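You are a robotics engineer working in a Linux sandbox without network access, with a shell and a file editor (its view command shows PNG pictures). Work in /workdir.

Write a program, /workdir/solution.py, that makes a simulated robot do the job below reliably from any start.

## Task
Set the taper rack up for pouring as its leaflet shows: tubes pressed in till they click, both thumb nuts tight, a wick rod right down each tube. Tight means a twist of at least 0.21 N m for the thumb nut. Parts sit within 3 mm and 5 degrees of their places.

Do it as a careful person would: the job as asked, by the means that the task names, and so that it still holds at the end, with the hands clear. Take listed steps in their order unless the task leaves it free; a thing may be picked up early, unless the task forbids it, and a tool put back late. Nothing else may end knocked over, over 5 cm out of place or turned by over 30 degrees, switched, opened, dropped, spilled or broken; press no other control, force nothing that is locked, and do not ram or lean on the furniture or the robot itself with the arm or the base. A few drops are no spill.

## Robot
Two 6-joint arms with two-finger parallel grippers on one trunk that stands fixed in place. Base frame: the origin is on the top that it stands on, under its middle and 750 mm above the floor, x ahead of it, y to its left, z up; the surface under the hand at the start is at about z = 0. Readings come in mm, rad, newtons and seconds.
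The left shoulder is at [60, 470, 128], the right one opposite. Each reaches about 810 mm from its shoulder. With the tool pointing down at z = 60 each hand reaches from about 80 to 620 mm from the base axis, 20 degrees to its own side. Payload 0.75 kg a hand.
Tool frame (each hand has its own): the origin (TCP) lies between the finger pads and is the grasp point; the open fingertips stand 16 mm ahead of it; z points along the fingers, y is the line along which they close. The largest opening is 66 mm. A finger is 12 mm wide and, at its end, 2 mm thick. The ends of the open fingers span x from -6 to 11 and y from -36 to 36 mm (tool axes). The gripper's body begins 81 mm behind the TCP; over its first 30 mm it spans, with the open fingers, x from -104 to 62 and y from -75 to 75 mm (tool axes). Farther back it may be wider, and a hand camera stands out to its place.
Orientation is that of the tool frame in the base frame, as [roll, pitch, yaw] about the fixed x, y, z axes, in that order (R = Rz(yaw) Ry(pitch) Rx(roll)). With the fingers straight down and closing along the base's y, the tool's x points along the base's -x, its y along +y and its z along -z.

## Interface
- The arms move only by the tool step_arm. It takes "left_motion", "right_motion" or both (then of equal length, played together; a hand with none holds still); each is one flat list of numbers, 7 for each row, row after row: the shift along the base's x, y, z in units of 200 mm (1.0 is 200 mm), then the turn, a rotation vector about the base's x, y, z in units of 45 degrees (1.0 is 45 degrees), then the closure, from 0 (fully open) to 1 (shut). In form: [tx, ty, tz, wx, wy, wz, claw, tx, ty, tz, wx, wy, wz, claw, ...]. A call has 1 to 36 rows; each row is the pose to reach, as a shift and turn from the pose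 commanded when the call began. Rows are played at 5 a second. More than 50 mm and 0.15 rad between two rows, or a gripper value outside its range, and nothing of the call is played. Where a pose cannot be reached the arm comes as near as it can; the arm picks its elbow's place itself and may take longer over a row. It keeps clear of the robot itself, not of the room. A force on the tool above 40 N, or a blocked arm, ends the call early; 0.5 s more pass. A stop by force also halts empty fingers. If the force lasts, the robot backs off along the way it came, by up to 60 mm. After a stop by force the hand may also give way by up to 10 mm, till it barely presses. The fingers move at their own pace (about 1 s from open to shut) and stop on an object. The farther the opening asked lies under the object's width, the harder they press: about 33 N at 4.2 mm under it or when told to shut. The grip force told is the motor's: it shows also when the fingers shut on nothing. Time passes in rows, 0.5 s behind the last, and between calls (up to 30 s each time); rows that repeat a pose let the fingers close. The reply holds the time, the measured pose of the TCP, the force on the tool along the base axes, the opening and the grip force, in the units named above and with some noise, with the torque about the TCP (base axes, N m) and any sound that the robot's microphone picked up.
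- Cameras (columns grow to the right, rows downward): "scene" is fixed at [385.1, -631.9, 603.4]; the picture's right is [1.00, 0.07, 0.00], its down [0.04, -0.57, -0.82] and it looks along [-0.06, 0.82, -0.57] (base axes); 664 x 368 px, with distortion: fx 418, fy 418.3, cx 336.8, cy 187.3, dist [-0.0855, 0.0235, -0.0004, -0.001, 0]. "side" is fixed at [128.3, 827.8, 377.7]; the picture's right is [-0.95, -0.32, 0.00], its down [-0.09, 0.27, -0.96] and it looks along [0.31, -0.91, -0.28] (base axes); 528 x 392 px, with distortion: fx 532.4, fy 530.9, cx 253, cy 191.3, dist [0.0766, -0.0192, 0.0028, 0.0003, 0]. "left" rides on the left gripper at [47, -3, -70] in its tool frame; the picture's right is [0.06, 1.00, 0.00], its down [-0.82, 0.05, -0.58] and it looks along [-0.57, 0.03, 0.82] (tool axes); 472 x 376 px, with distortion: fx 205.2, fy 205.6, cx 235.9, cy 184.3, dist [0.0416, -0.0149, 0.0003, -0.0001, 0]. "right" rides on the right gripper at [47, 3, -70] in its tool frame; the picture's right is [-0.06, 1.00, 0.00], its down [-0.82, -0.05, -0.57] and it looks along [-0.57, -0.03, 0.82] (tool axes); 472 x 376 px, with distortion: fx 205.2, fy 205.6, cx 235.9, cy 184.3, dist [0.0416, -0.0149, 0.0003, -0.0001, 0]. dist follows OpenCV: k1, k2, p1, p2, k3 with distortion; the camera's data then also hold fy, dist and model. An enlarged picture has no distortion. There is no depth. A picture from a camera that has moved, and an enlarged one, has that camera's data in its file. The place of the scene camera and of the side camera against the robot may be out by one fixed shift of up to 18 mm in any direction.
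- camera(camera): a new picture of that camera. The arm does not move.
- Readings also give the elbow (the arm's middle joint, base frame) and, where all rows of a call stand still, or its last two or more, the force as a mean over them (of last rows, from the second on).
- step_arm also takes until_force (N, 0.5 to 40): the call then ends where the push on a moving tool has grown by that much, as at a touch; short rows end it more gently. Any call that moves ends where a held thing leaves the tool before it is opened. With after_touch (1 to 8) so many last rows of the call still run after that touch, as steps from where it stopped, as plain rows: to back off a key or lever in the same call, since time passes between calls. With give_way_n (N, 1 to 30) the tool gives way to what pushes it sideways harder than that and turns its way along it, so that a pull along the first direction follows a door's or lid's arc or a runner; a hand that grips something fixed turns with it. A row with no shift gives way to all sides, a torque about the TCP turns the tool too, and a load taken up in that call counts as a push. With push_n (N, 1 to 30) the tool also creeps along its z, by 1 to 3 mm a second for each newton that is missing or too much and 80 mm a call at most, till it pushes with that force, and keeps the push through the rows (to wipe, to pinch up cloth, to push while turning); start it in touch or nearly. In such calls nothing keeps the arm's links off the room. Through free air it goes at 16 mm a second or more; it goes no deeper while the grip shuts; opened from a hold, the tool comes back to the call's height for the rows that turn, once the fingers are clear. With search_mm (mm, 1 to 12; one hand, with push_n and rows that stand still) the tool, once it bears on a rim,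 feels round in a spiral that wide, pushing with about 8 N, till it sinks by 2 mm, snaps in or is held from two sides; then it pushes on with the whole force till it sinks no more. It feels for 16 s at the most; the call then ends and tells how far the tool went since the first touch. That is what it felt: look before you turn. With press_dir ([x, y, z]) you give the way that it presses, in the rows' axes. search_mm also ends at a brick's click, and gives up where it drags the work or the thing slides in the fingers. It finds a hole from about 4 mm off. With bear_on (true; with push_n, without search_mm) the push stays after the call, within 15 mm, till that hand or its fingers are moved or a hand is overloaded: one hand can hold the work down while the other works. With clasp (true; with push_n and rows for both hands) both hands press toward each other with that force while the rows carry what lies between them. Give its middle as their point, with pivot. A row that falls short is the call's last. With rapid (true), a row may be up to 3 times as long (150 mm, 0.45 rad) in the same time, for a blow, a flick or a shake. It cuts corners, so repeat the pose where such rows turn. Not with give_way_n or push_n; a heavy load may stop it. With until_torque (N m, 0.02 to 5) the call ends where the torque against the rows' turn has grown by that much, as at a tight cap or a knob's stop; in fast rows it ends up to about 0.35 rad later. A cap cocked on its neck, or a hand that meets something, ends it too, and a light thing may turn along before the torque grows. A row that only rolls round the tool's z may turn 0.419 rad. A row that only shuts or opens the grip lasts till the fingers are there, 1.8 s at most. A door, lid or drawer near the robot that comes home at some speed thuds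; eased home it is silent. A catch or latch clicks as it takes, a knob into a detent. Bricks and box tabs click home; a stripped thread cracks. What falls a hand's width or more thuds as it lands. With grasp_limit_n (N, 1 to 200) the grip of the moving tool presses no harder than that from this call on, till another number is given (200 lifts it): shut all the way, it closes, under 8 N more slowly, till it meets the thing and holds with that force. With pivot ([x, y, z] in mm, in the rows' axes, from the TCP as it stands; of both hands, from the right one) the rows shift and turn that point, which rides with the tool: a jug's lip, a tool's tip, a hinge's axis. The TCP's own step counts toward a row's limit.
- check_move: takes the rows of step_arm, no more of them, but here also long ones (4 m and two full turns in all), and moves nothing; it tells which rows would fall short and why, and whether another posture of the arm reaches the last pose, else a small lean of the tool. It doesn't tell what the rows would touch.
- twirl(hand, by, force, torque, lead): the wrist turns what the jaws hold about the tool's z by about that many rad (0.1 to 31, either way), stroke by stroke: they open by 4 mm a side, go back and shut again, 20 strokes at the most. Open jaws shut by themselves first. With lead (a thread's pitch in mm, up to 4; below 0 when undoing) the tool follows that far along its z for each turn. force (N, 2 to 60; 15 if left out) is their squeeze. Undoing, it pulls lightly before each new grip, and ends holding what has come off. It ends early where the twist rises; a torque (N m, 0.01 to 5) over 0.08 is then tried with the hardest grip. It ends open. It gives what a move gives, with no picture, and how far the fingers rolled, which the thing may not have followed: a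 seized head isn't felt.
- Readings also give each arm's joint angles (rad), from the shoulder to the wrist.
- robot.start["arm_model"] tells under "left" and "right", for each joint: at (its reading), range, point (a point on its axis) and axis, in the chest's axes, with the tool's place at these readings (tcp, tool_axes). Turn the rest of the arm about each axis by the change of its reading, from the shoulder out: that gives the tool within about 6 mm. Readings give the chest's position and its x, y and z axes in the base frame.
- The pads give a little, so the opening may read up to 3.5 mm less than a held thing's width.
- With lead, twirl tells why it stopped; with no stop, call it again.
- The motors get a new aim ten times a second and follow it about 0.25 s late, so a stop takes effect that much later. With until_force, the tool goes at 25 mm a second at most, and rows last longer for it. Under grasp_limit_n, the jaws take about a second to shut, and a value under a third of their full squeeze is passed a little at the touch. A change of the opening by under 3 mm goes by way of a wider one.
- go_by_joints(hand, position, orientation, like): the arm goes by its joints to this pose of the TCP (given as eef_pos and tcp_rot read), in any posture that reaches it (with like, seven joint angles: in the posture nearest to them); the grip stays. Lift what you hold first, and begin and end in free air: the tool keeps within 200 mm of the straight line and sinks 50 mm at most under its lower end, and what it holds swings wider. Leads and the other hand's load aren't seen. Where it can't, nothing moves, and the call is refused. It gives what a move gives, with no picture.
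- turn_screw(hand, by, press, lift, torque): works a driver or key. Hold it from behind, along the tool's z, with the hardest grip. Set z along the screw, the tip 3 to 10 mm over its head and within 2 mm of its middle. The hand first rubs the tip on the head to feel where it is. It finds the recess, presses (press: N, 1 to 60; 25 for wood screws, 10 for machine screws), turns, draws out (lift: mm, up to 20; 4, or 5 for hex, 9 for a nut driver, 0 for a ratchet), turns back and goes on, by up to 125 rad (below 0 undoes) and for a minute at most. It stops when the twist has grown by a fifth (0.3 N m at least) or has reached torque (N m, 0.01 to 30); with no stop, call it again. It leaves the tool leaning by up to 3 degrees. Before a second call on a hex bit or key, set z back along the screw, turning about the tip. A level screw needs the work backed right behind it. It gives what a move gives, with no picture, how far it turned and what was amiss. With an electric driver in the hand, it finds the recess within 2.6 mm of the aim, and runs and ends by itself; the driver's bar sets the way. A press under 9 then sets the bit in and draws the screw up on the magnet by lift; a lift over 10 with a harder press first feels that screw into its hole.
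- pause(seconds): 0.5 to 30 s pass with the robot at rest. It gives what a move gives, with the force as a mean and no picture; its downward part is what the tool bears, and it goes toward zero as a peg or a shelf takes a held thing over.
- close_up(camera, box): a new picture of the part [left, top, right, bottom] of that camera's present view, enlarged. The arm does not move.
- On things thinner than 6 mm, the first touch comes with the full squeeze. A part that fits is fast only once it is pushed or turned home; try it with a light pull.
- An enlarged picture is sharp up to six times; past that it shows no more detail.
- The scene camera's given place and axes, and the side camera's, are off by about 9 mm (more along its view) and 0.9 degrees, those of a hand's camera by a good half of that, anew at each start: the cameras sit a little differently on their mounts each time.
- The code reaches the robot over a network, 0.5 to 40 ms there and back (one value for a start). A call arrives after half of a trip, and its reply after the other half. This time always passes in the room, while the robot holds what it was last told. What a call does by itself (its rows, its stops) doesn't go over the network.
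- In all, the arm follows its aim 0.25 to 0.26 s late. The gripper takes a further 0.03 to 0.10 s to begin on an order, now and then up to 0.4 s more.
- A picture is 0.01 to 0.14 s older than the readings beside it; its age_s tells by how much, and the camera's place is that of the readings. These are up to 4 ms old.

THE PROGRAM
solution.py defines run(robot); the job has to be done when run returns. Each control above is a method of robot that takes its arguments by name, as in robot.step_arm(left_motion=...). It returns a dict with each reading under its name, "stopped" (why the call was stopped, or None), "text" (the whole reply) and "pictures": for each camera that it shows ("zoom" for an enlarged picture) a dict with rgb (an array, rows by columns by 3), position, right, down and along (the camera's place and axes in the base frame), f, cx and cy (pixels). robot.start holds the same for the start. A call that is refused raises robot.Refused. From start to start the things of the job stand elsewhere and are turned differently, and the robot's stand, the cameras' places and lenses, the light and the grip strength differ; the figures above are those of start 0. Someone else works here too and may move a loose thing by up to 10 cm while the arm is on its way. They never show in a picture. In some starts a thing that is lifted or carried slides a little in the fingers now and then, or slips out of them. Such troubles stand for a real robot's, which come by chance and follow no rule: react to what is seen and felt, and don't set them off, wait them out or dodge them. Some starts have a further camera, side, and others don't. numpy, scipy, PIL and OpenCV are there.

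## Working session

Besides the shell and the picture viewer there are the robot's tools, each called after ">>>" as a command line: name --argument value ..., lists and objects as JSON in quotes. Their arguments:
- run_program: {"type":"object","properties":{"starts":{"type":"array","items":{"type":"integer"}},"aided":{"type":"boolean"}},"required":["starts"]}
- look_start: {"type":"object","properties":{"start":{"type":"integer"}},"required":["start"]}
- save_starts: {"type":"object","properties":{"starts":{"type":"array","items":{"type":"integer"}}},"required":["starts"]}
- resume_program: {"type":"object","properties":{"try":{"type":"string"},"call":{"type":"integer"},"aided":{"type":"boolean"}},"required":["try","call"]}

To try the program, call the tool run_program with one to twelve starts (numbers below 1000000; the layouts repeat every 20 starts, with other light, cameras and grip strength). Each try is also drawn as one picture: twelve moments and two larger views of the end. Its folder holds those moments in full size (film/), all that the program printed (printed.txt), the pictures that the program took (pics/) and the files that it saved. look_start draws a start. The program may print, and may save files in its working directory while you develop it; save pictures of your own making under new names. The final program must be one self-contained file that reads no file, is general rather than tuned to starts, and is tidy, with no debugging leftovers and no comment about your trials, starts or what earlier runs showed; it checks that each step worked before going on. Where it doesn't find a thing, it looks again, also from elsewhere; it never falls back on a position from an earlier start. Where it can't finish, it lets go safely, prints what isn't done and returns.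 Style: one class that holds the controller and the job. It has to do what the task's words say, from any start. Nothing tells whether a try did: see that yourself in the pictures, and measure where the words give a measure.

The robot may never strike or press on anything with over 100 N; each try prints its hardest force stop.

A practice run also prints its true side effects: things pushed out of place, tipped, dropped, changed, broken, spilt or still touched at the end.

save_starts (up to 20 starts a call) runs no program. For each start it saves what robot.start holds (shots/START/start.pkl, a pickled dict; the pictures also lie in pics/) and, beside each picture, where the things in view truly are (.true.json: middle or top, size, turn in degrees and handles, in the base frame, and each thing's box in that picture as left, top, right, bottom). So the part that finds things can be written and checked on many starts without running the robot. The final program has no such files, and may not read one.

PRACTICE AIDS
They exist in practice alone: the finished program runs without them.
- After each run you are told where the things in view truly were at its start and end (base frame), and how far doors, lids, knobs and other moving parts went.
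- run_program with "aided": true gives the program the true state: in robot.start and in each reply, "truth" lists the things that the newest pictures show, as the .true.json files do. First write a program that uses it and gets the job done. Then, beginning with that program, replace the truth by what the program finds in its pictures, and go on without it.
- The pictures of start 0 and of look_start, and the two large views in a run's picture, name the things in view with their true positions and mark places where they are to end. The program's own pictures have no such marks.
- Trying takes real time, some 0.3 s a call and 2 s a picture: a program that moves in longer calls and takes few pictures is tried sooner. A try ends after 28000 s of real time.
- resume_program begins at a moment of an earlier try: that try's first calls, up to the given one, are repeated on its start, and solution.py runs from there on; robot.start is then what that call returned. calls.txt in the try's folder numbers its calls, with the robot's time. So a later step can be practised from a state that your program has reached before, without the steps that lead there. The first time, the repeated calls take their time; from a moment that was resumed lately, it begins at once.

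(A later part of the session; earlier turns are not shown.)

```bash
cd /workdir && ls && wc -l src/* && cat build.sh && cat p1.py | head -30
```

```text
E_rack.pkl
E_rods.pkl
E_trough.pkl
E_tubes.pkl
__pycache__
base0.py
build.sh
ck.py
ck_data.py
dev.py
e1.py
f2.py
fing.pkl
geo.py
heldrods.pkl
ims.pkl
k2.py
kin.py
last.py
lay.py
lib.py
m3.py
meas.py
mont.py
ns.py
ns2.py
old
p1.py
p10.py
p11.py
p12.py
p13.py
p14.py
p15.py
p16.py
p17.py
p18.py
p19.py
p2.py
p3.py
p4.py
p5.py
p6.py
p7.py
p8.py
p9.py
pics
rd.sh
reach.py
reg.py
runs
shots
show.py
solution.py
src
start0
summ.py
t1.py
t10.py
t11.py
t12.py
t13.py
t14.py
t15.py
t16.py
t17.py
t2.py
t3.py
t4.py
t5.py
t6.py
t7.py
t8.py
t9.py
tw.py
v1.py
v2.py
v3.py
v4.py
v5.py
v6.py
v7.py
v8.py
v9.py
vis.py
x_a.py
x_drop.py
x_nut.py
x_settle.py
x_tube.py
x_tw.py
   188 src/1geo.py
   217 src/2vis.py
   150 src/3shapes.py
   147 src/4find.py
   430 src/5job.py
   308 src/6steps.py
   416 src/7more.py
    48 src/7zrun.py
   100 src/8dev.py
     4 src/9run.py
  2008 total
#!/bin/bash
# usage: build.sh [experiment.py]
cd /workdir
if [ -n "$1" ]; then cat src/[1-7]*.py src/8dev.py "$@" > solution.py; else cat src/[1-7]*.py src/9run.py > solution.py; fi
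python3 -m py_compile solution.py && wc -l solution.py
import re
def sub(f,a,b):
    s=open(f).read();assert s.count(a)==1,(f,a,s.count(a));open(f,'w').write(s.replace(a,b))
def between(f,a,b,new):
    s=open(f).read();i=s.index(a);j=s.index(b,i) if b else len(s);open(f,'w').write(s[:i]+new+s[j:])
```

```bash
cd /workdir && cat src/7more.py
```

```text
    # Tubes and rods: taken from their block, or from where they have fallen

    def plan_pick(self, arm, part, places, tilt):
        """Cost, number and tool pose of the handiest of these upright parts, for a tool at this tilt."""
        plans = []
        for k, where in enumerate(places):
            poses = self.around(arm, carry(where, UP * part.holds[0]), [tilt])
            cost, goal = self.best_pose(arm, poses, part.gaps[0], self.obstacles(axis=where[:3, 3]), 590, 40)
            plans.append((cost + reach(arm, where[:3, 3]) / 200, k, goal))
        return min(plans, key=lambda plan: plan[0])

    def plan_hole(self, arm, part, holes, tilt, hold):
        """Cost, x and tool pose for letting go, at one of the holes, of a part held at this tilt and height."""
        plans, points = [], self.obstacles()
        for x in holes:
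            poses = self.around(arm, carry(self.where(self.rack), (x, 0, part.level + hold)), [tilt], part.span)
            cost, goal = self.best_pose(arm, poses, part.gaps[1], points, part.most, part.headroom)
            plans.append((cost + 3 * (x != holes[0]), x, goal))
        return min(plans, key=lambda plan: plan[0])

    def plan_fetch(self, block, x):
        """The arm and the tilt for bringing a part from its block to a hole."""
        part, best = block.part, (np.inf, self.nearest_arm(self.where(block)[:3, 3]), block.part.tilts[0])
        places = [self.where(block) @ pose(slot) for slot in block.filled or block.slots]
        for arm, tilt in itertools.product(self.arms, part.tilts):
            cost = self.plan_hole(arm, part, [x], tilt, part.holds[0])[0]
            if cost < best[0]:
                best = min(best, (cost + self.plan_pick(arm, part, places, tilt)[0], arm, tilt), key=lambda plan: plan[0])
        return best[1:]

    def retrieve(self, part, holes, last):
        """Takes up a fallen part so that it can go into one of the holes, if need be after laying it in the open.
        Unless it is the last, it is left for later if it is hard to find or to get at."""
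        hold = part.holds[:2][-1]
        choices = {arm.hand: [(self.plan_hole(arm, part, holes, tilt, hold)[0], tilt, hold) for tilt in part.tilts]
                   for arm in self.arms}
        for _ in range(3):
            where = self.seek(part, last)
            if where is None:
                return False
            cost, goal, arm = min(((*self.plan_grip(arm, part, where, choices[arm.hand]), arm) for arm in self.arms),
                                  key=lambda plan: plan[0])
            if cost < 10:
                self.pick_up(arm, part, where, goal)
                return True
            cost, goal, arm = self.plan_shift(part, where)
            if goal is None or cost > 10 and not last:
                return False
            self.pick_up(arm, part, where, goal)
            taker = min(self.arms, key=lambda arm: choices[arm.hand][-1][0])
            self.lay_down(arm, taker, (part.tilts[-1], hold))
        return False

    def fetch(self, block, holes):
        part, (arm, tilt) = block.part, self.plan_fetch(block, holes[0])
        found = self.standing(block, self.inspect(arm, block))[:len(holes)]
        if len(found) == len(holes):
            self.lost.pop(part.name, None)
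        if len(found) in (0, len(holes)) or part.name in self.lost:
            block.filled = [slot for slot, _ in found]
        if (part.name in self.lost or not found) and self.retrieve(part, holes, not found):
            return
        if not found:
            raise RuntimeError(f'no further {part.name} is to be had')
        _, k, pick = self.plan_pick(arm, part, [where for _, where in found], tilt)
        if pick is None:
            raise RuntimeError(f'the {block.name} is out of reach')
        others = [slot for slot in block.filled if slot != found[k][0]]
        block.filled = others
        try:
            self.grasp(arm, pick, part.gaps[0], part, found[k][1])
        finally:
            block.filled = others if arm.load else others + [found[k][0]]
        self.lift(arm, 45)

    def take(self, block, done):
        """Sees to it that a hand holds a tube or rod; returns the arm, a hole that is not done and the pose for it."""
        arm = self.nearest_arm(self.where(block)[:3, 3])
        holes = sorted(set(HOLES) - set(done), key=lambda x: -reach(arm, carry(self.where(self.rack), (x, 0, 0))))
        if not self.carrier():
            self.fetch(block, holes)
        arm = self.carrier()
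        if arm.load.source is None or arm.load.tries:
            self.check_lean(arm)
        _, x, goal = self.plan_hole(arm, block.part, holes, lean_of(arm.load.held) / DEG, inv(arm.load.held)[2, 3])
        if goal is None:
            self.put_back(arm)
            raise RuntimeError(f'the rack is out of reach with the {block.part.name} held like this')
        return arm, x, goal

    # Tubes

    def set_tube(self):
        if not self.carrier():
            self.swing_rack()
        arm, x, goal = self.take(self.tube_block, self.tubes_in)
        seat, ahead = self.where(self.rack) @ pose((x, 0, BASE_TOP)), unit(goal[:3, 0] * (-1, -1, 0))
        over = leaned(arm, self.upright(arm, goal, raised(seat, 28)), self.tip(arm))
        backs = np.linspace(0, 2 * max(0, lean_of(arm.load.held) / DEG - 25), 4)
        view = self.best_pose(arm, [(-back / 20, pose(-back * ahead) @ over) for back in backs], 22, self.obstacles(), 600)[1]
        self.fly(arm, over if view is None else view, until_force=10)
        shots = self.look_at_rack(arm, carry(seat, surface([box((-50, -50, 0), (50, 50, 0)), drum(0, 0, 0, 125, 12)])))
        self.check_load(arm, shots, spread((3, 3, 0.01), (2, 2, 6)))
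        seat, latched = pose(ahead * (0, 0, 2.5, -2.5, 5, -5)[arm.load.tries % 6]) @ self.on_rack(x, BASE_TOP), self.latched
        if np.linalg.norm((carry(self.tool(arm), self.tip(arm)) - seat[:3, 3])[:2]) > 12:
            self.travel(arm, leaned(arm, self.upright(arm, goal, raised(seat, 20)), self.tip(arm)), 10, until_force=10)
        self.settle(arm, self.upright(arm, goal, raised(seat, 4)), self.tip(arm))
        arm.load.tries += 1
        for depth, force in ((26, 9), (8, 12)):
            self.sink(arm, depth, force)
            if self.latched > latched:
                self.tubes_in.append(x)
                self.add_to_rack(TUBE, x, TUBE_TOP)
                return self.release(arm, TUBE.gaps[1])
        raise RuntimeError('the tube does not click in')

    def press_tubes(self):
        """Presses on the tubes, by their rim or their rod, till all that were heard to pop out have clicked again."""
        tips = np.array([3.0, 0.0, 16.0])
        for x in list(dict.fromkeys(self.rods_in[::-1] + self.tubes_in[::-1])) * 2:
            if self.latched >= len(self.tubes_in):
                return
            top, gap = (ROD_TOP, 2) if x in self.rods_in else (TUBE_TOP, 13)
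            arm = self.nearest_arm(self.on_rack(x, 0)[:3, 3])
            self.inspect(arm, self.rack)
            point = self.on_rack(x, top + 3)[:3, 3]
            poses = [(cost, goal @ pose(-tips)) for cost, goal in self.around(arm, point, range(0, 31, 3), 90)]
            goal = self.best_pose(arm, poses, gap, self.obstacles(axis=point), 590, 12)[1]
            if goal is None:
                raise RuntimeError('a tube is out of reach')
            arm.claw = 1 - gap / 66
            self.fly(arm, leaned(arm, raised(goal, 25), tips))
            self.settle(arm, raised(goal, 9), tips)
            self.sink(arm, 24, 11)
            self.lift(arm, 40)
        if self.latched < len(self.tubes_in):
            raise RuntimeError('a tube that has popped out does not click in again')

    # Trough

    def plan_ends(self, arm, where, held):
        """Cost and tool pose for a trough that lies like this in the fingers to be there, either way round."""
        poses = self.facing(arm, [where @ flat(0, 0, yaw) @ inv(held) for yaw in (0, np.pi)])
        high = where[2, 3] > 50
        return self.best_pose(arm, poses, 60, self.obstacles(but=self.trough) - 50 * UP * high, 580, 45 * high)

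    def plan_trough(self, arms, where):
        """The arm and its pose for taking the trough from there, such that it can also set it on the rack."""
        plans = []
        for arm, tilt in itertools.product(arms, (0, 8, 16, 24)):
            held = inv(pose((0, 0, 21), tool_axes(0, tilt * DEG)))
            cost, pick = self.plan_ends(arm, where, held)
            plans.append((cost + self.plan_ends(arm, raised(self.where(self.rack), SHOULDER_TOP), held)[0] + tilt / 30, arm, pick))
        cost, arm, pick = min(plans, key=lambda plan: plan[0])
        if np.isinf(cost):
            raise RuntimeError('the trough is out of reach')
        return arm, pick

    def take_trough(self, arm, where):
        self.grasp(arm, self.plan_trough([arm], where)[1], 62, TROUGH, where, self.trough)
        self.trough.pose = None
        self.lift(arm, 45)

    def check_trough(self, arm):
        """Tells whether the trough lies on the posts' shoulders; one that sits higher on the rack is taken up again."""
        where = self.check_seat(arm, TROUGH, 0, SHOULDER_TOP, spread((3, 4, 1.5), (3, 3, 8)))
        if where is None:
            return False
        off = carry(inv(self.on_rack(0, SHOULDER_TOP)) @ where, [(x, 0, 0) for x in POSTS]) - np.outer(POSTS, (1, 0, 0))
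        if np.abs(off).max() > 3:
            self.take_trough(arm, where)
            return False
        self.add_to_rack(TROUGH, 0, SHOULDER_TOP)
        self.trough_on, self.rack.focus = True, 80
        return True

    def set_trough(self):
        trough = self.trough
        if trough.pose is None and not self.carrier():
            arm = self.nearest_arm(self.rack.pose[:3, 3])
            self.view(arm, self.on_rack(0, SHOULDER_TOP)[:3, 3], 220, bearing(arm, self.rack.pose[:3, 3]))
            if self.check_trough(arm):
                return
            if not arm.load:
                self.suppose(trough, (*self.lost.pop('trough', self.rack.pose[:3, 3])[:2], 0), (50, 50, 1))
                self.inspect(self.nearest_arm(self.where(trough)[:3, 3]), trough)
        if not self.carrier():
            arm = self.plan_trough(self.arms, self.where(trough))[0]
            self.inspect(arm, trough)
            self.take_trough(arm, trough.pose)
        arm, ends = self.carrier(), [(x, 0, 0) for x in POSTS]
        self.check_load(arm, self.inspect(arm, self.rack)[:1], spread((0.5, 3, 0.5), (2, 0.5, 2)))
        held, seat = arm.load.held, self.on_rack(0, SHOULDER_TOP)
        goals = self.facing(arm, [seat @ flat(0, 0, yaw) @ inv(held) for yaw in (0, np.pi)])
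        goal = self.best_pose(arm, goals, 60, self.obstacles() - 50 * UP, 605, 30)[1]
        if goal is None:
            self.put_back(arm)
            raise RuntimeError('the rack is out of reach with the trough held like this')
        self.fly(arm, raised(goal, 36))
        self.settle(arm, raised(goal, 27), carry(held, ends), 0.6)
        self.sink(arm, 18, 6)
        if carry(inv(seat) @ self.tool(arm) @ held, ends)[:, 2].max() > 14:
            raise RuntimeError('the trough does not go down over the studs')
        self.release(arm, 62)
        if not self.check_trough(arm):
            raise RuntimeError('the trough does not lie on the posts')

    # Thumb nuts

    def plan_nut(self, arm, nut, tilts):
        poses = self.around(arm, carry(nut.pose, (0, 0, 20.5)), tilts)
        return self.best_pose(arm, poses, 42, self.obstacles(but=nut), 595, 20)

    def take_nut(self, arm, nut, tilts):
        self.inspect(arm, nut)
        goal = self.plan_nut(arm, nut, tilts)[1]
        if goal is None:
            raise RuntimeError('a nut is out of reach')
        self.grasp(arm, goal, 42, NUT, nut.pose, nut)
        nut.pose = None
        self.lift(arm, 45)

    def note_nut(self, where):
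        nut = next(nut for nut in self.nuts if nut.pose is None)
        self.suppose(nut, (*where[:2, 3], 0), (4, 4, 0.1))
        nut.pose = self.where(nut)
        self.lost.pop('nut', None)
        return nut

    def right_nut(self, taker, last):
        """Finds a fallen nut and, grip by grip, stands it upright on the table."""
        for _ in range(6):
            where = self.seek(NUT, last)
            if where is None:
                return
            if where[2, 2] > 0.97 and abs(where[2, 3]) < 5:
                self.note_nut(where)
                return
            _, goal, arm = self.plan_shift(NUT, where)
            if goal is None:
                return
            self.pick_up(arm, NUT, where, goal)
            if where[2, 2] < -0.5:
                self.lay_down(arm, arm, (50, NUT.holds[0]))
            else:
                self.lay_down(arm, taker)

    def fetch_nut(self, arm):
        """Takes a nut straight from above; one that cannot be had like that is first set down in the open."""
        known = sum(nut.pose is not None for nut in self.nuts)
        if known + len(self.nuts_on) < len(POSTS) and ('nut' in self.lost or not known):
            self.right_nut(arm, not known)
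        rated = [(self.plan_nut(arm, nut, [0])[0], reach(arm, nut.pose[:3, 3]), nut) for nut in self.nuts if nut.pose is not None]
        if not rated:
            raise RuntimeError('no further nut is to be had')
        cost, _, nut = min(rated, key=lambda entry: 1000 * (entry[0] > 4) + entry[1])
        if cost > 4:
            tilts = range(0, 31, 10)
            helper = min(self.arms, key=lambda helper: self.plan_nut(helper, nut, tilts)[0])
            self.take_nut(helper, nut, tilts)
            nut = self.note_nut(self.lay_down(helper, arm))
        self.take_nut(arm, nut, [0])

    def face_stud(self, arm, x):
        """Looks at a stud from close by; returns the hand's azimuth for the work on it."""
        top = carry(self.where(self.rack), (x, 0, STUD_TOP))
        azimuth = bearing(arm, top) + wrap(heading(self.where(self.rack)[:3, 1]) - bearing(arm, top), np.pi)
        self.view(arm, top, 150, azimuth)
        self.take_aim(arm)
        self.look_at_rack(arm, top + surface([box((-40, -40, -12), (40, 40, -12))]))
        return azimuth

    def start_nut(self, arm, x):
        """Puts a nut on the plain end of a stud; returns the height of its underside."""
        azimuth = self.face_stud(arm, x)
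        self.check_load(arm, [self.shoot_load(arm)], spread((2, 2, 0.01), 2))
        goal = self.upright(arm, pose(axes=tool_axes(azimuth)), self.on_rack(x, STUD_TOP))
        if goal[2, 2] > -np.cos(8 * DEG):
            self.lay_down(arm, arm)
            raise RuntimeError('the nut has swung in the fingers')
        self.travel(arm, leaned(arm, raised(goal, 14), self.tip(arm), 605), 10)
        self.settle(arm, raised(goal, 4), self.tip(arm), 0.6)
        self.sink(arm, 14, 6, 0.8)
        height = carry(inv(self.on_rack(x, STUD_TOP)) @ self.tool(arm), self.tip(arm))[2]
        if height > -2.2:
            raise RuntimeError('the nut does not go on its stud')
        if height < -8:
            self.lift(arm, 35)
            self.lay_down(arm, arm)
            raise RuntimeError('the nut meets no thread')
        self.nuts_on.append(x)
        arm.load = None
        return STUD_TOP - 4

    def centre_on_stud(self, arm, x, aside=0.0):
        """Brings the open fingers round a stud, their tips close over the trough and the stud that far along
        the tool's x from the wrist's axis."""
        axes, tip = tool_axes(heading(-self.tool(arm)[:3, 0])), self.tip(arm)
        goal = pose(self.on_rack(x, PLATE_TOP + 19.5)[:3, 3] - aside * axes[:, 0], axes)
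        miss = carry(self.tool(arm), tip) - carry(goal, tip)
        if miss[2] > 20:
            self.travel(arm, leaned(arm, raised(goal, 30), tip, 605), 10)
        if np.linalg.norm(miss[:2]) > 1.3 or abs(miss[2]) > 2.5:
            self.settle(arm, goal, tip, 0.6)

    def resume_nut(self, arm, x, aside=0.0):
        """Brings the open fingers round a nut that is on its stud; returns the height of its underside."""
        self.face_stud(arm, x)
        where = self.check_seat(arm, NUT, x, PLATE_TOP + 3, spread((2, 2, 0.01), (1, 1, 5)))
        if where is None:
            self.nuts_on.remove(x)
            self.lost['nut'] = self.on_rack(x, 0)[:3, 3]
            raise RuntimeError('the nut is no longer on its stud')
        arm.claw = 1 - 44 / 66
        self.centre_on_stud(arm, x, aside)
        return max(PLATE_TOP, carry(inv(self.rack.pose), where[:3, 3])[2])

    def wrist_room(self, arm, way):
        """How far the last joint can still turn clockwise (way 1) or back (way -1), with that sign."""
        return 2.8 * way - np.sign(arm.axes[ROLL] @ arm.tool[:3, 2]) * self.angles(arm)[ROLL]

    def check_nut_grip(self, arm):
        if not 24 < self.sense(arm, 'finger_gap') < 31:
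            raise RuntimeError('the nut is not between the fingers')

    def stroke(self, arm, angle, force, **options):
        """Grips a nut with that force and turns it on; tells whether a twist has stopped the turn."""
        self.jaws(arm, 0, grasp_limit_n=force)
        self.check_nut_grip(arm)
        stopped = self.roll(arm, angle, **options)['stopped']
        self.check_nut_grip(arm)
        self.jaws(arm, 44)
        return bool(stopped)

    def run_down(self, arm, x, bottom):
        """Spins a nut down with a light grip, stroke by stroke, till it meets the trough."""
        angle = min(2.0, self.wrist_room(arm, 1))
        while not self.stroke(arm, angle, 10, **({'until_torque': 0.1} if bottom < PLATE_TOP + 2 else {})):
            bottom -= angle * PITCH / (2 * np.pi)
            if bottom < PLATE_TOP - 3:
                raise RuntimeError('the nut does not come down on the trough')
            self.roll(arm, self.wrist_room(arm, -1))
            self.centre_on_stud(arm, x)
            angle = self.wrist_room(arm, 1)
        self.lift(arm, 45)

    def tighten(self, arm, x):
        """Short strokes with the full grip and the nut in the middle of the pads, till it has borne a twist over the
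        one asked for. A weak grip slips before the first marks are reached, but takes the nut a little further."""
        for mark in TWIST_MARKS:
            self.resume_nut(arm, x, PAD_MIDDLE)
            tight = self.stroke(arm, 0.8, 200, until_torque=mark)
            self.lift(arm, 45)
            if tight:
                return
        raise RuntimeError('the nut does not get tight')

    def set_nut(self):
        free = set(self.nuts_on if len(self.nuts_on) > len(self.nuts_tight) else POSTS) - set(self.nuts_tight)
        x = min(free, key=lambda x: reach(self.left, carry(self.where(self.rack), (x, 0, 0))))
        arm = self.nearest_arm(carry(self.where(self.rack), (x, 0, 0)))
        if self.carrier() and not arm.load:
            self.lay_down(self.carrier(), arm)
        if x not in self.nuts_on and not arm.load:
            self.fetch_nut(arm)
        self.run_down(arm, x, self.resume_nut(arm, x) if x in self.nuts_on else self.start_nut(arm, x))
        self.tighten(arm, x)
        where = self.check_seat(arm, NUT, x, PLATE_TOP, spread((1, 1, 0.01), (1, 1, 5)))
        if where is None or carry(inv(self.rack.pose), where[:3, 3])[2] > PLATE_TOP + 2.5:
            raise RuntimeError('the nut does not sit on the trough')
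        self.nuts_tight.append(x)
        self.add_to_rack(NUT, x, PLATE_TOP)

    # Wick rods

    def check_rod(self, arm, x):
        """Tells whether a rod is right down the tube at x; one that stands higher is drawn out again."""
        where = self.check_seat(arm, ROD, x, ROD_TOP, spread((2, 2, 0.01), (2.5, 2.5, 7)))
        if where is None:
            return False
        if carry(inv(self.rack.pose), where[:3, 3])[2] < ROD_TOP + 6:
            self.rods_in.append(x)
            self.add_to_rack(ROD, x, ROD_TOP)
            return True
        pick = min((self.plan_pick(arm, ROD, [where], tilt) for tilt in ROD.tilts), key=lambda plan: plan[0])[2]
        if pick is not None:
            self.grasp(arm, pick, ROD.gaps[1], ROD, where)
            arm.load.source = None
            self.lift(arm, 90)
        return False

    def set_rod(self):
        if 'rod' in self.lost and not self.carrier():
            arm = self.nearest_arm(self.rack.pose[:3, 3])
            self.inspect(arm, self.rack)
            if any(not arm.load and self.check_rod(arm, x) for x in HOLES if x not in self.rods_in):
                return
        arm, x, goal = self.take(self.rod_block, self.rods_in)
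        tilt = min(lean_of(arm.load.held), 35 * DEG)
        self.view(arm, carry(self.where(self.rack), (x, 0, TUBE_TOP)), 185 / np.cos(tilt + 0.2), heading(goal[:3, 2]), tilt)
        self.check_load(arm, [self.look_at_rack(arm)[0], self.shoot_load(arm)], spread((0.6, 0.6, 0.01), (1, 1, 3)), 0)
        goal, held = self.upright(arm, goal, self.on_rack(x, TUBE_TOP)), arm.load.held
        path = [leaned(arm, raised(goal, z), carry(held, (0, 0, -ROD_LENGTH - 0.7 * min(z, 0))), 572)
                for z in np.linspace(14, ROD.level - ROD_LENGTH - TUBE_TOP, 19)]
        self.fly(arm, leaned(arm, raised(path[0], 18), self.tip(arm)))
        self.settle(arm, path[0], self.tip(arm), 1.0)
        arm.load.tries += 1
        if not self.descend(arm, path, 8):
            raise RuntimeError('the rod met something on the way down')
        self.release(arm, ROD.gaps[1])
        if lean_of(held) > 42 * DEG:
            self.inspect(arm, self.rack)
        if not self.check_rod(arm, x):
            self.lost['rod'] = self.on_rack(x, 0)[:3, 3]
            raise RuntimeError('the rod is not down its tube')
```

```bash
cd /workdir && cat src/5job.py
```

```text
SAFE_HEIGHT = 160.0
TWIST_MARKS = (0.4, 0.36, 0.32, 0.3, 0.28, 0.26, 0.24, 0.23)  # N m beyond the wrist's friction; 0.21 counts as tight
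PAD_MIDDLE = 2.5  # along the tool's x
SLID = spread(0, (40, 0, 0))  # a long thing that lies elsewhere along its own length still shows most of its edges
SURVEY = [('left', 130, 230, 0), ('left', 130, 230, 18), ('right', 130, -130, 0), ('right', 130, -130, 18)]
FURTHER_SURVEY = [('left', 300, 300, 8), ('right', 300, -200, 8), ('left', 260, 90, 10), ('left', 150, 420, 5),
                  ('right', 150, -300, 5)]


class Job:
    """Controller of both arms, and the job. A step that goes amiss raises RuntimeError."""

    def __init__(self, robot):
        self.robot, self.reading = robot, robot.start
        self.tubes_in, self.trough_on, self.nuts_on, self.nuts_tight, self.rods_in = [], False, [], [], []
        self.latched, self.lost, self.vain_searches, self.area = 0, {}, 0, None
        self.left, self.right = self.arms = [arm_of(robot.start, hand) for hand in ('left', 'right')]
        self.state, self.cov = np.zeros(20), np.diag(np.tile(FLAW_SPREAD, 2) ** 2)
        self.rng, self.body = np.random.default_rng(0), robot_surface(self.arms)
        for k, arm in enumerate(self.arms):
            arm.flaws, arm.lens = slice(10 * k, 10 * k + 10), robot.start['pictures'][arm.hand]
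            arm.claw, arm.way, arm.aim = 0.0, np.zeros(6), self.read(arm)[:3, :3]
            arm.load, arm.parked, arm.calibrated = None, False, False
            given = pose_of(arm.lens['position'], [arm.lens[key] for key in ('right', 'down', 'along')])
            arm.mount = inv(self.read(arm)) @ given
        self.things = []
        self.rack = self.new_thing('rack', rack_shape(), (135, 30, 20), np.pi)
        self.rod_block = self.new_thing('rod block', block_shape(40), (50, 50, 40), np.pi / 2)
        self.tube_block = self.new_thing('tube block', block_shape(22), (50, 50, 22), np.pi / 2)
        self.trough = self.new_thing('trough', trough_shape(), (130, 25, 10), np.pi)
        self.nuts = [self.new_thing('nut', nut_shape(), (14, 14, 15), 0.1) for _ in POSTS]
        for block, part, top in ((self.tube_block, TUBE, 107), (self.rod_block, ROD, 134)):
            block.part, block.slots = part, [(*slot, top) for slot in SLOTS]
            block.filled = list(block.slots)

    def new_thing(self, name, shape, size, period):
        """A thing on the table; its x, y and yaw join the arms' flaws in the Kalman filter's state."""
        first = len(self.state)
        self.state, self.cov = np.pad(self.state, (0, 3)), np.pad(self.cov, (0, 3))
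        self.things.append(SimpleNamespace(name=name, shape=shape, size=size, period=period, part=None, filled=[],
                                           pose=None, focus=size[2], index=slice(first, first + 3)))
        return self.things[-1]

    # Readings

    def call(self, name, **arguments):
        try:
            reply = getattr(self.robot, name)(**arguments)
        except self.robot.Refused as refusal:
            raise RuntimeError(f'the robot refused a call: {refusal}') from refusal
        if 'left_eef_pos' in reply:
            self.reading = reply
        heard = str(reply.get('heard'))
        self.latched += heard.count('snap') - heard.count('pop')
        return reply

    def sense(self, arm, name):
        return np.array(self.reading[f'{arm.hand}_{name}'])

    def angles(self, arm):
        return self.sense(arm, 'joint angles')[JOINTS]

    def read(self, arm):
        return pose(self.sense(arm, 'eef_pos'), Rotation.from_euler('xyz', self.sense(arm, 'tcp_rot')).as_matrix())

    def error(self, arm, angles):
        """How far the tool truly lies from where it is read, as far as the pictures have shown."""
        tool, jacobian = forward(arm, angles)
        return apart(tool, forward(arm, angles + flaw_effects(jacobian) @ self.state[arm.flaws])[0])

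    def tool(self, arm):
        return nudged(self.read(arm), self.error(arm, self.angles(arm)))

    # Motion. Friction leaves each joint a dead band behind its command; arm.way tells on which side.

    def angles_for(self, arm, goal):
        rounding = apart(self.read(arm), forward(arm, self.angles(arm))[0])
        angles = posture(arm, goal)[0]
        for _ in range(3):
            angles = solve(arm, nudged(goal, rounding - self.error(arm, angles)), angles)[0]
        return angles

    def play(self, arm, twists, **options):
        """One row for each twist. Keeps track of the commanded axes, and of what the fingers hold."""
        rows, before = [np.r_[twist[3:] / 200, twist[:3] / (45 * DEG), arm.claw] for twist in twists], self.read(arm)
        reply = self.call('step_arm', **{f'{arm.hand}_motion': np.ravel(rows).tolist()}, **options)
        reset = 'now the measured' in (reply['stopped'] or '')
        arm.aim = self.read(arm)[:3, :3] if reset else turn(twists[-1][:3]) @ arm.aim
        if arm.load and self.sense(arm, 'finger_gap') < arm.load.part.width - 6:
            name, arm.load = arm.load.part.name, None
            self.lost[name] = (before + self.read(arm))[:3, 3] / 2 * (1, 1, 0)
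            raise RuntimeError(f'the {name} has left the fingers')
        return reply

    def step(self, arm, twists, **options):
        """Plays turns and shifts from the commanded pose, with further rows where a step is too long."""
        path = [np.zeros(6)]
        for twist in twists:
            change = twist - path[-1]
            count = 1 + int(max(np.linalg.norm(change[:3]) / 0.145, np.linalg.norm(change[3:]) / 48))
            path += list(np.linspace(path[-1], twist, count + 1)[1:])
        return self.play(arm, path[1:37], **options)

    def glide(self, arm, end, pace, **options):
        """A straight, eased move of the TCP to these joint angles, led by the joints' dead bands."""
        start = self.angles(arm)
        first, jacobian = forward(arm, start)
        before, lead = first, arm.way * dead_band(jacobian)
        whole = apart(first, forward(arm, end)[0])
        count = int(min(30, 1 + max(np.linalg.norm(whole[3:]) / pace, np.linalg.norm(whole[:3]) / 0.085)))
        way, twists = arm.way, []
        for part in np.r_[np.arange(1, count + 1) / count, 1]:
            part = part * part * (3 - 2 * part)
            there, jacobian = forward(arm, start + part * (end - start))
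            there[:3, 3] = first[:3, 3] + part * whole[3:]
            way = np.clip(way + np.linalg.lstsq(jacobian, apart(before, there), rcond=None)[0] / 0.002, -1, 1)
            twists.append(apart(first, there) + jacobian @ (way * dead_band(jacobian) - lead))
            before = there
        arm.way, arm.parked = way, False
        reply = self.step(arm, twists, **options)
        if not (options and reply['stopped']) and np.linalg.norm(apart(self.read(arm), there)[3:]) > 30:
            raise RuntimeError('the arm does not get where it should')
        return reply

    def travel(self, arm, goal, pace=28.0, **options):
        start, end = self.angles(arm), self.angles_for(arm, goal)
        if np.linalg.norm(end - start) > 2.6:
            self.glide(arm, (start + end) / 2, pace, **options)
        return self.glide(arm, end, pace, **options)

    def tip(self, arm):
        """The end of the fingers or of what they hold, in tool axes."""
        return carry(arm.load.held, arm.load.part.tip) if arm.load else 16 * UP

    def aloft(self, arm, goal):
        """The pose over this one at which the hand and its load pass above everything, however they turn."""
        tip = self.tip(arm)
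        return leaned(arm, raised(goal, max(0, SAFE_HEIGHT + np.linalg.norm(tip) - goal[2, 3])), tip)

    def rise(self, arm):
        if self.tool(arm)[2, 3] - np.linalg.norm(self.tip(arm)) < SAFE_HEIGHT - 15:
            self.travel(arm, self.aloft(arm, self.tool(arm)))

    def other(self, arm):
        return self.right if arm is self.left else self.left

    def park(self, arm):
        if not arm.parked:
            self.rise(arm)
            side = np.sign(arm.shoulder[1])
            self.travel(arm, pose((290, 400 * side, 280), tool_axes(-20 * DEG * side)))
            arm.parked = True

    def fly(self, arm, goal, **options):
        """Up, across and down to a pose, with the other arm out of the way."""
        self.park(self.other(arm))
        self.rise(arm)
        via = self.aloft(arm, goal)
        reply = self.travel(arm, via)
        return self.travel(arm, goal, 16, **options) if np.abs(via - goal).max() > 1e-6 else reply

    def approach(self, arm, goal):
        """Straight to a pose if the hand is close to it, else through the free air above."""
        off = apart(self.tool(arm), goal)
        if np.linalg.norm(off[3:5]) < 15 and np.linalg.norm(off[:3]) < 0.3:
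            return self.travel(arm, goal, 12)
        return self.fly(arm, goal)

    def settle(self, arm, goal, points, tolerance=0.5):
        """Brings points of the tool (tool axes) over their goals. Each try comes in slowly and from the side
        that the joints turn from on the way down, so that their friction acts alike every time."""
        down = np.where(self.angles_for(arm, raised(goal, -10)) > self.angles_for(arm, goal), 1, -1)
        down[SHOULDER] = 1
        for gain in (1, 1, 0.8, 0.6) + 8 * (0.45,):
            here, jacobian = forward(arm, self.angles(arm))
            band = dead_band(jacobian)
            angles = self.angles(arm) + gain * (self.angles_for(arm, goal) - self.angles(arm)) + (down - arm.way) * band
            reply = self.step(arm, [apart(here, forward(arm, angles - down * (2 * band + 0.016) * share)[0])
                                    for share in (1, 1, 0.7, 0.45, 0.25, 0.1, 0, 0)])
            arm.way = down
            if reply['stopped'] or self.sense(arm, 'ft_force')[2] > 8:
                raise RuntimeError('the hand met something in its way')
            miss = np.atleast_2d(carry(self.tool(arm), points) - carry(goal, points))
            if np.linalg.norm(miss[:, :2], axis=1).max() < tolerance and np.abs(miss[:, 2]).max() < 1 + 2 * tolerance:
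                return
            tolerance *= 1.12
        raise RuntimeError('the hand does not come to rest where it should')

    def sink(self, arm, depth, force, pace=1.5):
        """Straight down, till the push has grown by force; tells whether it has."""
        depths = np.linspace(0, depth, min(35, int(depth / pace) + 1) + 1)[1:]
        return bool(self.step(arm, [np.r_[np.zeros(5), -z] for z in depths], until_force=force)['stopped'])

    def descend(self, arm, path, force):
        """Follows tool poses downward; tells whether it got through. The joints' friction can stop a move
        too, so only a stop without headway counts."""
        for _ in range(6):
            here = self.tool(arm)
            ahead = [apart(here, there) for there in path if there[2, 3] < here[2, 3] - 2][:12]
            if not ahead:
                return True
            if self.step(arm, ahead, until_force=force)['stopped'] and here[2, 3] - self.tool(arm)[2, 3] < 6:
                break
        return self.tool(arm)[2, 3] < path[-1][2, 3] + 6

    def take_aim(self, arm):
        """Commands the pose that is read, so that the commanded axes are known exactly."""
        place, angles = self.sense(arm, 'eef_pos') + 8 * UP, self.sense(arm, 'tcp_rot')
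        self.call('go_by_joints', hand=arm.hand, position=place.tolist(), orientation=angles.tolist(),
                  like=self.sense(arm, 'joint angles').tolist())
        arm.aim, arm.way = Rotation.from_euler('xyz', angles).as_matrix(), np.zeros(6)

    def roll(self, arm, angle, pace=0.41, **options):
        """Turns the last joint alone, clockwise as the hand sees it."""
        angles = np.linspace(0, angle, int(abs(angle) / pace) + 2)[1:]
        return self.play(arm, [np.r_[arm.aim[:, 2] * wrap(part), 0, 0, 0] for part in angles], **options)

    def jaws(self, arm, gap, **options):
        arm.claw = float(np.clip(1 - gap / 66, 0, 1))
        if self.step(arm, [np.zeros(6)] * 2, **options)['stopped'] and gap > 0:
            self.step(arm, [np.zeros(6)] * 2)

    # Seeing

    def shoot(self, arm, points=None):
        """A picture of the hand's camera; given points in the base frame, an enlarged one round them."""
        if points is None:
            picture = self.call('camera', camera=arm.hand)['pictures'][arm.hand]
        else:
            size = np.array(arm.lens['rgb'].shape[1::-1])
            spots = np.clip(pixels(arm.lens, carry(inv(self.tool(arm) @ arm.mount), points)), 0, size)
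            half = size * np.clip(((np.ptp(spots, axis=0) + 24) / size).max(), 1 / 6, 0.6) / 2
            middle = np.clip((spots.min(0) + spots.max(0)) / 2, half, size - half)
            corners = np.r_[middle - half, middle + half].astype(int).tolist()
            picture = self.call('close_up', camera=arm.hand, box=corners)['pictures']['zoom']
        shot = dict(picture, image=picture['rgb'].astype(np.float32), zoom=picture['f'] / arm.lens['f'],
                    arm=arm, read=self.read(arm), angles=self.angles(arm))
        shot['mask'], shot['camera'] = finger_mask(shot, arm.mount, self.sense(arm, 'finger_gap')), self.camera(shot)
        return shot

    def camera(self, shot):
        return nudged(shot['read'], self.error(shot['arm'], shot['angles'])) @ shot['arm'].mount

    def fit(self, shape, expected, covs, shots, blockers=()):
        """The best fit of a shape near its expected pose in camera axes: pose, share of edges found, information.
        Each further covariance allows for a mishap, and its fit counts only if it is clearly better."""
        best = None
        for cov in covs:
            starts = [expected] + search(shape, expected, cov, shots[0], blockers, self.rng)
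            fit = max((refine(shape, start, expected, cov, shots[:1], blockers) for start in starts), key=lambda fit: fit[1])
            if len(shots) > 1:
                fit = refine(shape, fit[0], expected, cov, shots, blockers)
            if best is None or fit[1] > best[1] + 0.05:
                best = fit
        return best

    def calibrate(self, arm):
        """Finds how the camera sits on the hand from the outline of the open fingers."""
        tips = carry(self.tool(arm), [(8, -45, 16), (8, 45, 16), (-10, 0, -10)])
        shots = [dict(shot, mask=shot['mask'] & False) for shot in (self.shoot(arm), self.shoot(arm, tips))]
        cov = adjoint(arm.mount) @ spread(0.4, (4, 4, 8)) @ adjoint(arm.mount).T
        seen, share, _ = self.fit(finger_shape(66), inv(arm.mount), [cov], shots)
        if share > 0.7:
            arm.mount = inv(seen)
        return share > 0.7

    def where(self, thing):
        return flat(*self.state[thing.index])

    def whole(self, thing):
        """A thing's shape with the solids of the parts that stand in it."""
        shape = thing.shape
        for slot in thing.filled:
            shape = joined(shape, thing.part.shape, slot, False)
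        return shape

    def known(self, but=None):
        return [thing for thing in self.things if thing is not but and thing.pose is not None]

    def extent(self, thing):
        return carry(self.where(thing), surface(self.whole(thing)[1]))

    def blockers(self, shot, but=None):
        """What may hide edges in a shot: solids, their pose in camera axes, and a margin."""
        arm, to_camera = shot['arm'], inv(self.camera(shot))
        found = [(self.whole(thing)[1], to_camera @ self.where(thing), 1.0) for thing in self.known(but)]
        return found + ([(arm.load.part.shape[1], inv(arm.mount) @ arm.load.held, 1.5)] if arm.load else [])

    def suppose(self, thing, place, doubt):
        """Starts a thing's estimate afresh."""
        self.state[thing.index] = place
        self.cov[thing.index, :] = self.cov[:, thing.index] = 0
        self.cov[thing.index, thing.index] = np.diag(np.square(doubt))

    def locate(self, thing, shots):
        """Fits a thing in shots from one pose, and learns its place and the arm's flaws from that."""
        arm, where = shots[0]['arm'], self.where(thing)
        camera, jacobian = self.camera(shots[0]), forward(arm, shots[0]['angles'])[1]
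        from_tool = adjoint(inv(where) @ pose(shots[0]['read'][:3, 3]))
        effect = np.zeros((6, len(self.state)))
        effect[:, arm.flaws] = -from_tool @ jacobian @ flaw_effects(jacobian)
        effect[:, thing.index] = adjoint(pose(axes=where[:3, :3].T))[:, [3, 4, 2]]
        cov = effect @ self.cov @ effect.T + from_tool @ spread(0.2, 0.7) @ from_tool.T
        expected = inv(camera) @ where
        covs = [cov, cov + SLID] if thing.period > 2 else [cov]
        seen, share, information = self.fit(self.whole(thing), expected, covs, shots, self.blockers(shots[0], thing))
        change = twist_of(inv(expected) @ seen)
        if share < (0.63 if thing.name == 'nut' else 0.55) or change @ np.linalg.solve(cov, change) > 45:
            return False
        self.state = self.state + self.cov @ effect.T @ np.linalg.solve(cov, change)
        gain = np.linalg.solve(np.eye(6) + information @ cov, information)
        self.cov = self.cov - self.cov @ effect.T @ gain @ effect @ self.cov
        thing.pose = self.camera(shots[0]) @ seen
        return True

    def look(self, arm, thing, focus=None):
        """Locates a thing from where the hand is; returns the shots, or None if it is not where it was."""
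        self.cov[thing.index, thing.index] += np.diag([2, 2, 0.015]) ** 2
        shots = [self.shoot(arm), self.shoot(arm, self.extent(thing) if focus is None else focus)]
        return shots if self.locate(thing, shots) else None

    def spot(self, shape, expected, covs, shots, but=None):
        """Pose of a part in the base frame, and the share of its edges found."""
        camera = self.camera(shots[0])
        seen, share, _ = self.fit(shape, inv(camera) @ expected, covs, shots, self.blockers(shots[0], but))
        return camera @ seen, share

    def standing(self, block, shots):
        """The parts that stand in a block, as (slot, pose), the clearest first."""
        filled, found, lean = block.filled, [], 1.5 if block.part is ROD else 0.7
        for slot in block.slots:
            cov = about(UP * (block.size[2] - slot[2]), spread((lean, lean, 0.01), (0.6, 0.6, 0.5)))
            block.filled = [other for other in block.slots if other != slot]
            where, share = self.spot(block.part.shape, block.pose @ pose(slot), [cov], shots)
            if share > 0.54 and (block.part is not ROD or shows_colour(shots[-1], ROD, where)):
                found.append((share, slot, where))
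        block.filled = filled
        return [entry[1:] for entry in sorted(found, key=lambda entry: -entry[0])]

    def view(self, arm, point, distance, azimuth, tilt=0.0):
        """Brings a point into the free part of the hand's picture, leaning as little as the reach allows."""
        axes, aim = tool_axes(azimuth, tilt), arm.mount[:3, 3] + distance * unit(np.array([-0.2, 0, 1]))
        goal = leaned(arm, pose(point - axes @ aim, axes), aim, 570)
        if not arm.load:
            self.rise(arm)
            arm.claw = 0.0
        self.fly(arm, self.aloft(arm, goal))

    def view_thing(self, arm, thing):
        x, y, yaw = self.state[thing.index]
        point = np.array([x, y, thing.focus])
        azimuth = bearing(arm, point)
        if thing.period > 2:
            azimuth += wrap(yaw + np.pi / 2 - azimuth, np.pi)
        self.view(arm, point, 240, azimuth)

    def nearest_arm(self, point):
        return min(self.arms, key=lambda arm: reach(arm, point))

    def overview(self, hand, x, y, tilt):
        arm, axes = getattr(self, hand), tool_axes(0, tilt * DEG)
        self.rise(arm)
        self.travel(arm, leaned(arm, pose(np.array([x, y, 400]) - axes @ arm.mount[:3, 3], axes)))
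        return self.shoot(arm)

    def room_round(self, thing, point):
        """Level distance from a point to the nearest known thing but this one."""
        return min([footprint_gap(other, self.where(other), [point])[0] for other in self.known(thing)], default=np.inf)

    def pick_out(self, thing, shots, arm=None):
        """Takes a close look at the likeliest sightings of a thing till one fits it."""
        tried = []
        for _, x, y, yaw in sorted((seen for shot in shots for seen in sightings(shot, self.camera(shot), thing)), reverse=True):
            point = np.array([x, y, 0])
            if len(tried) == 3 or any(np.hypot(x - u, y - v) < 25 for u, v in tried) or self.room_round(thing, point) < 12:
                continue
            tried.append((x, y))
            looker = arm or self.nearest_arm(point)
            self.suppose(thing, (x, y, yaw), (20, 20, 0.12))
            self.view_thing(looker, thing)
            shot, known = self.shoot(looker), (self.state.copy(), self.cov.copy())
            if self.locate(thing, [shot]) and self.room_round(thing, self.where(thing)[:3, 3]) > 8:
                if not thing.filled or self.standing(thing, [shot, self.shoot(looker, self.extent(thing))]):
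                    thing.home = self.where(thing)
                    return True
            (self.state, self.cov), thing.pose = known, None
        return False

    def find(self, thing, shots=(), arm=None):
        """Finds a thing in the given shots, or else in new ones from above the whole table."""
        thing.pose = None
        if self.pick_out(thing, shots, arm):
            return
        for hand, *place in SURVEY + FURTHER_SURVEY:
            self.park(self.other(getattr(self, hand)))
            if self.pick_out(thing, [self.overview(hand, *place)], arm):
                return
        raise RuntimeError(f'the {thing.name} is not to be seen')

    def inspect(self, arm, thing):
        """Close shots of a thing, after finding it again if it has been moved."""
        for _ in range(3):
            if thing.pose is not None:
                self.view_thing(arm, thing)
                shots = self.look(arm, thing)
                if shots:
                    return shots
            point = self.where(thing)[:3, 3]
            self.view(arm, point, 400, bearing(arm, point))
            self.find(thing, [self.shoot(arm)], arm)
        raise RuntimeError(f'the {thing.name} does not show clearly')

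    def survey(self):
        shots = []
        for arm in self.arms:
            self.rise(arm)
        for hand, *place in SURVEY:
            shots.append(self.overview(hand, *place))
            arm = shots[-1]['arm']
            if not arm.calibrated:
                arm.calibrated = self.calibrate(arm)
        self.find(self.rack, shots, self.left)
        self.find(self.tube_block, shots[:2], self.left)
        self.inspect(self.right, self.rack)
        self.find(self.rod_block, shots[2:], self.right)
        for thing in [self.trough] + self.nuts:
            self.find(thing, shots)
        self.area = np.percentile(np.vstack([self.extent(thing) for thing in self.things])[:, :2], (0, 100), 0)
```

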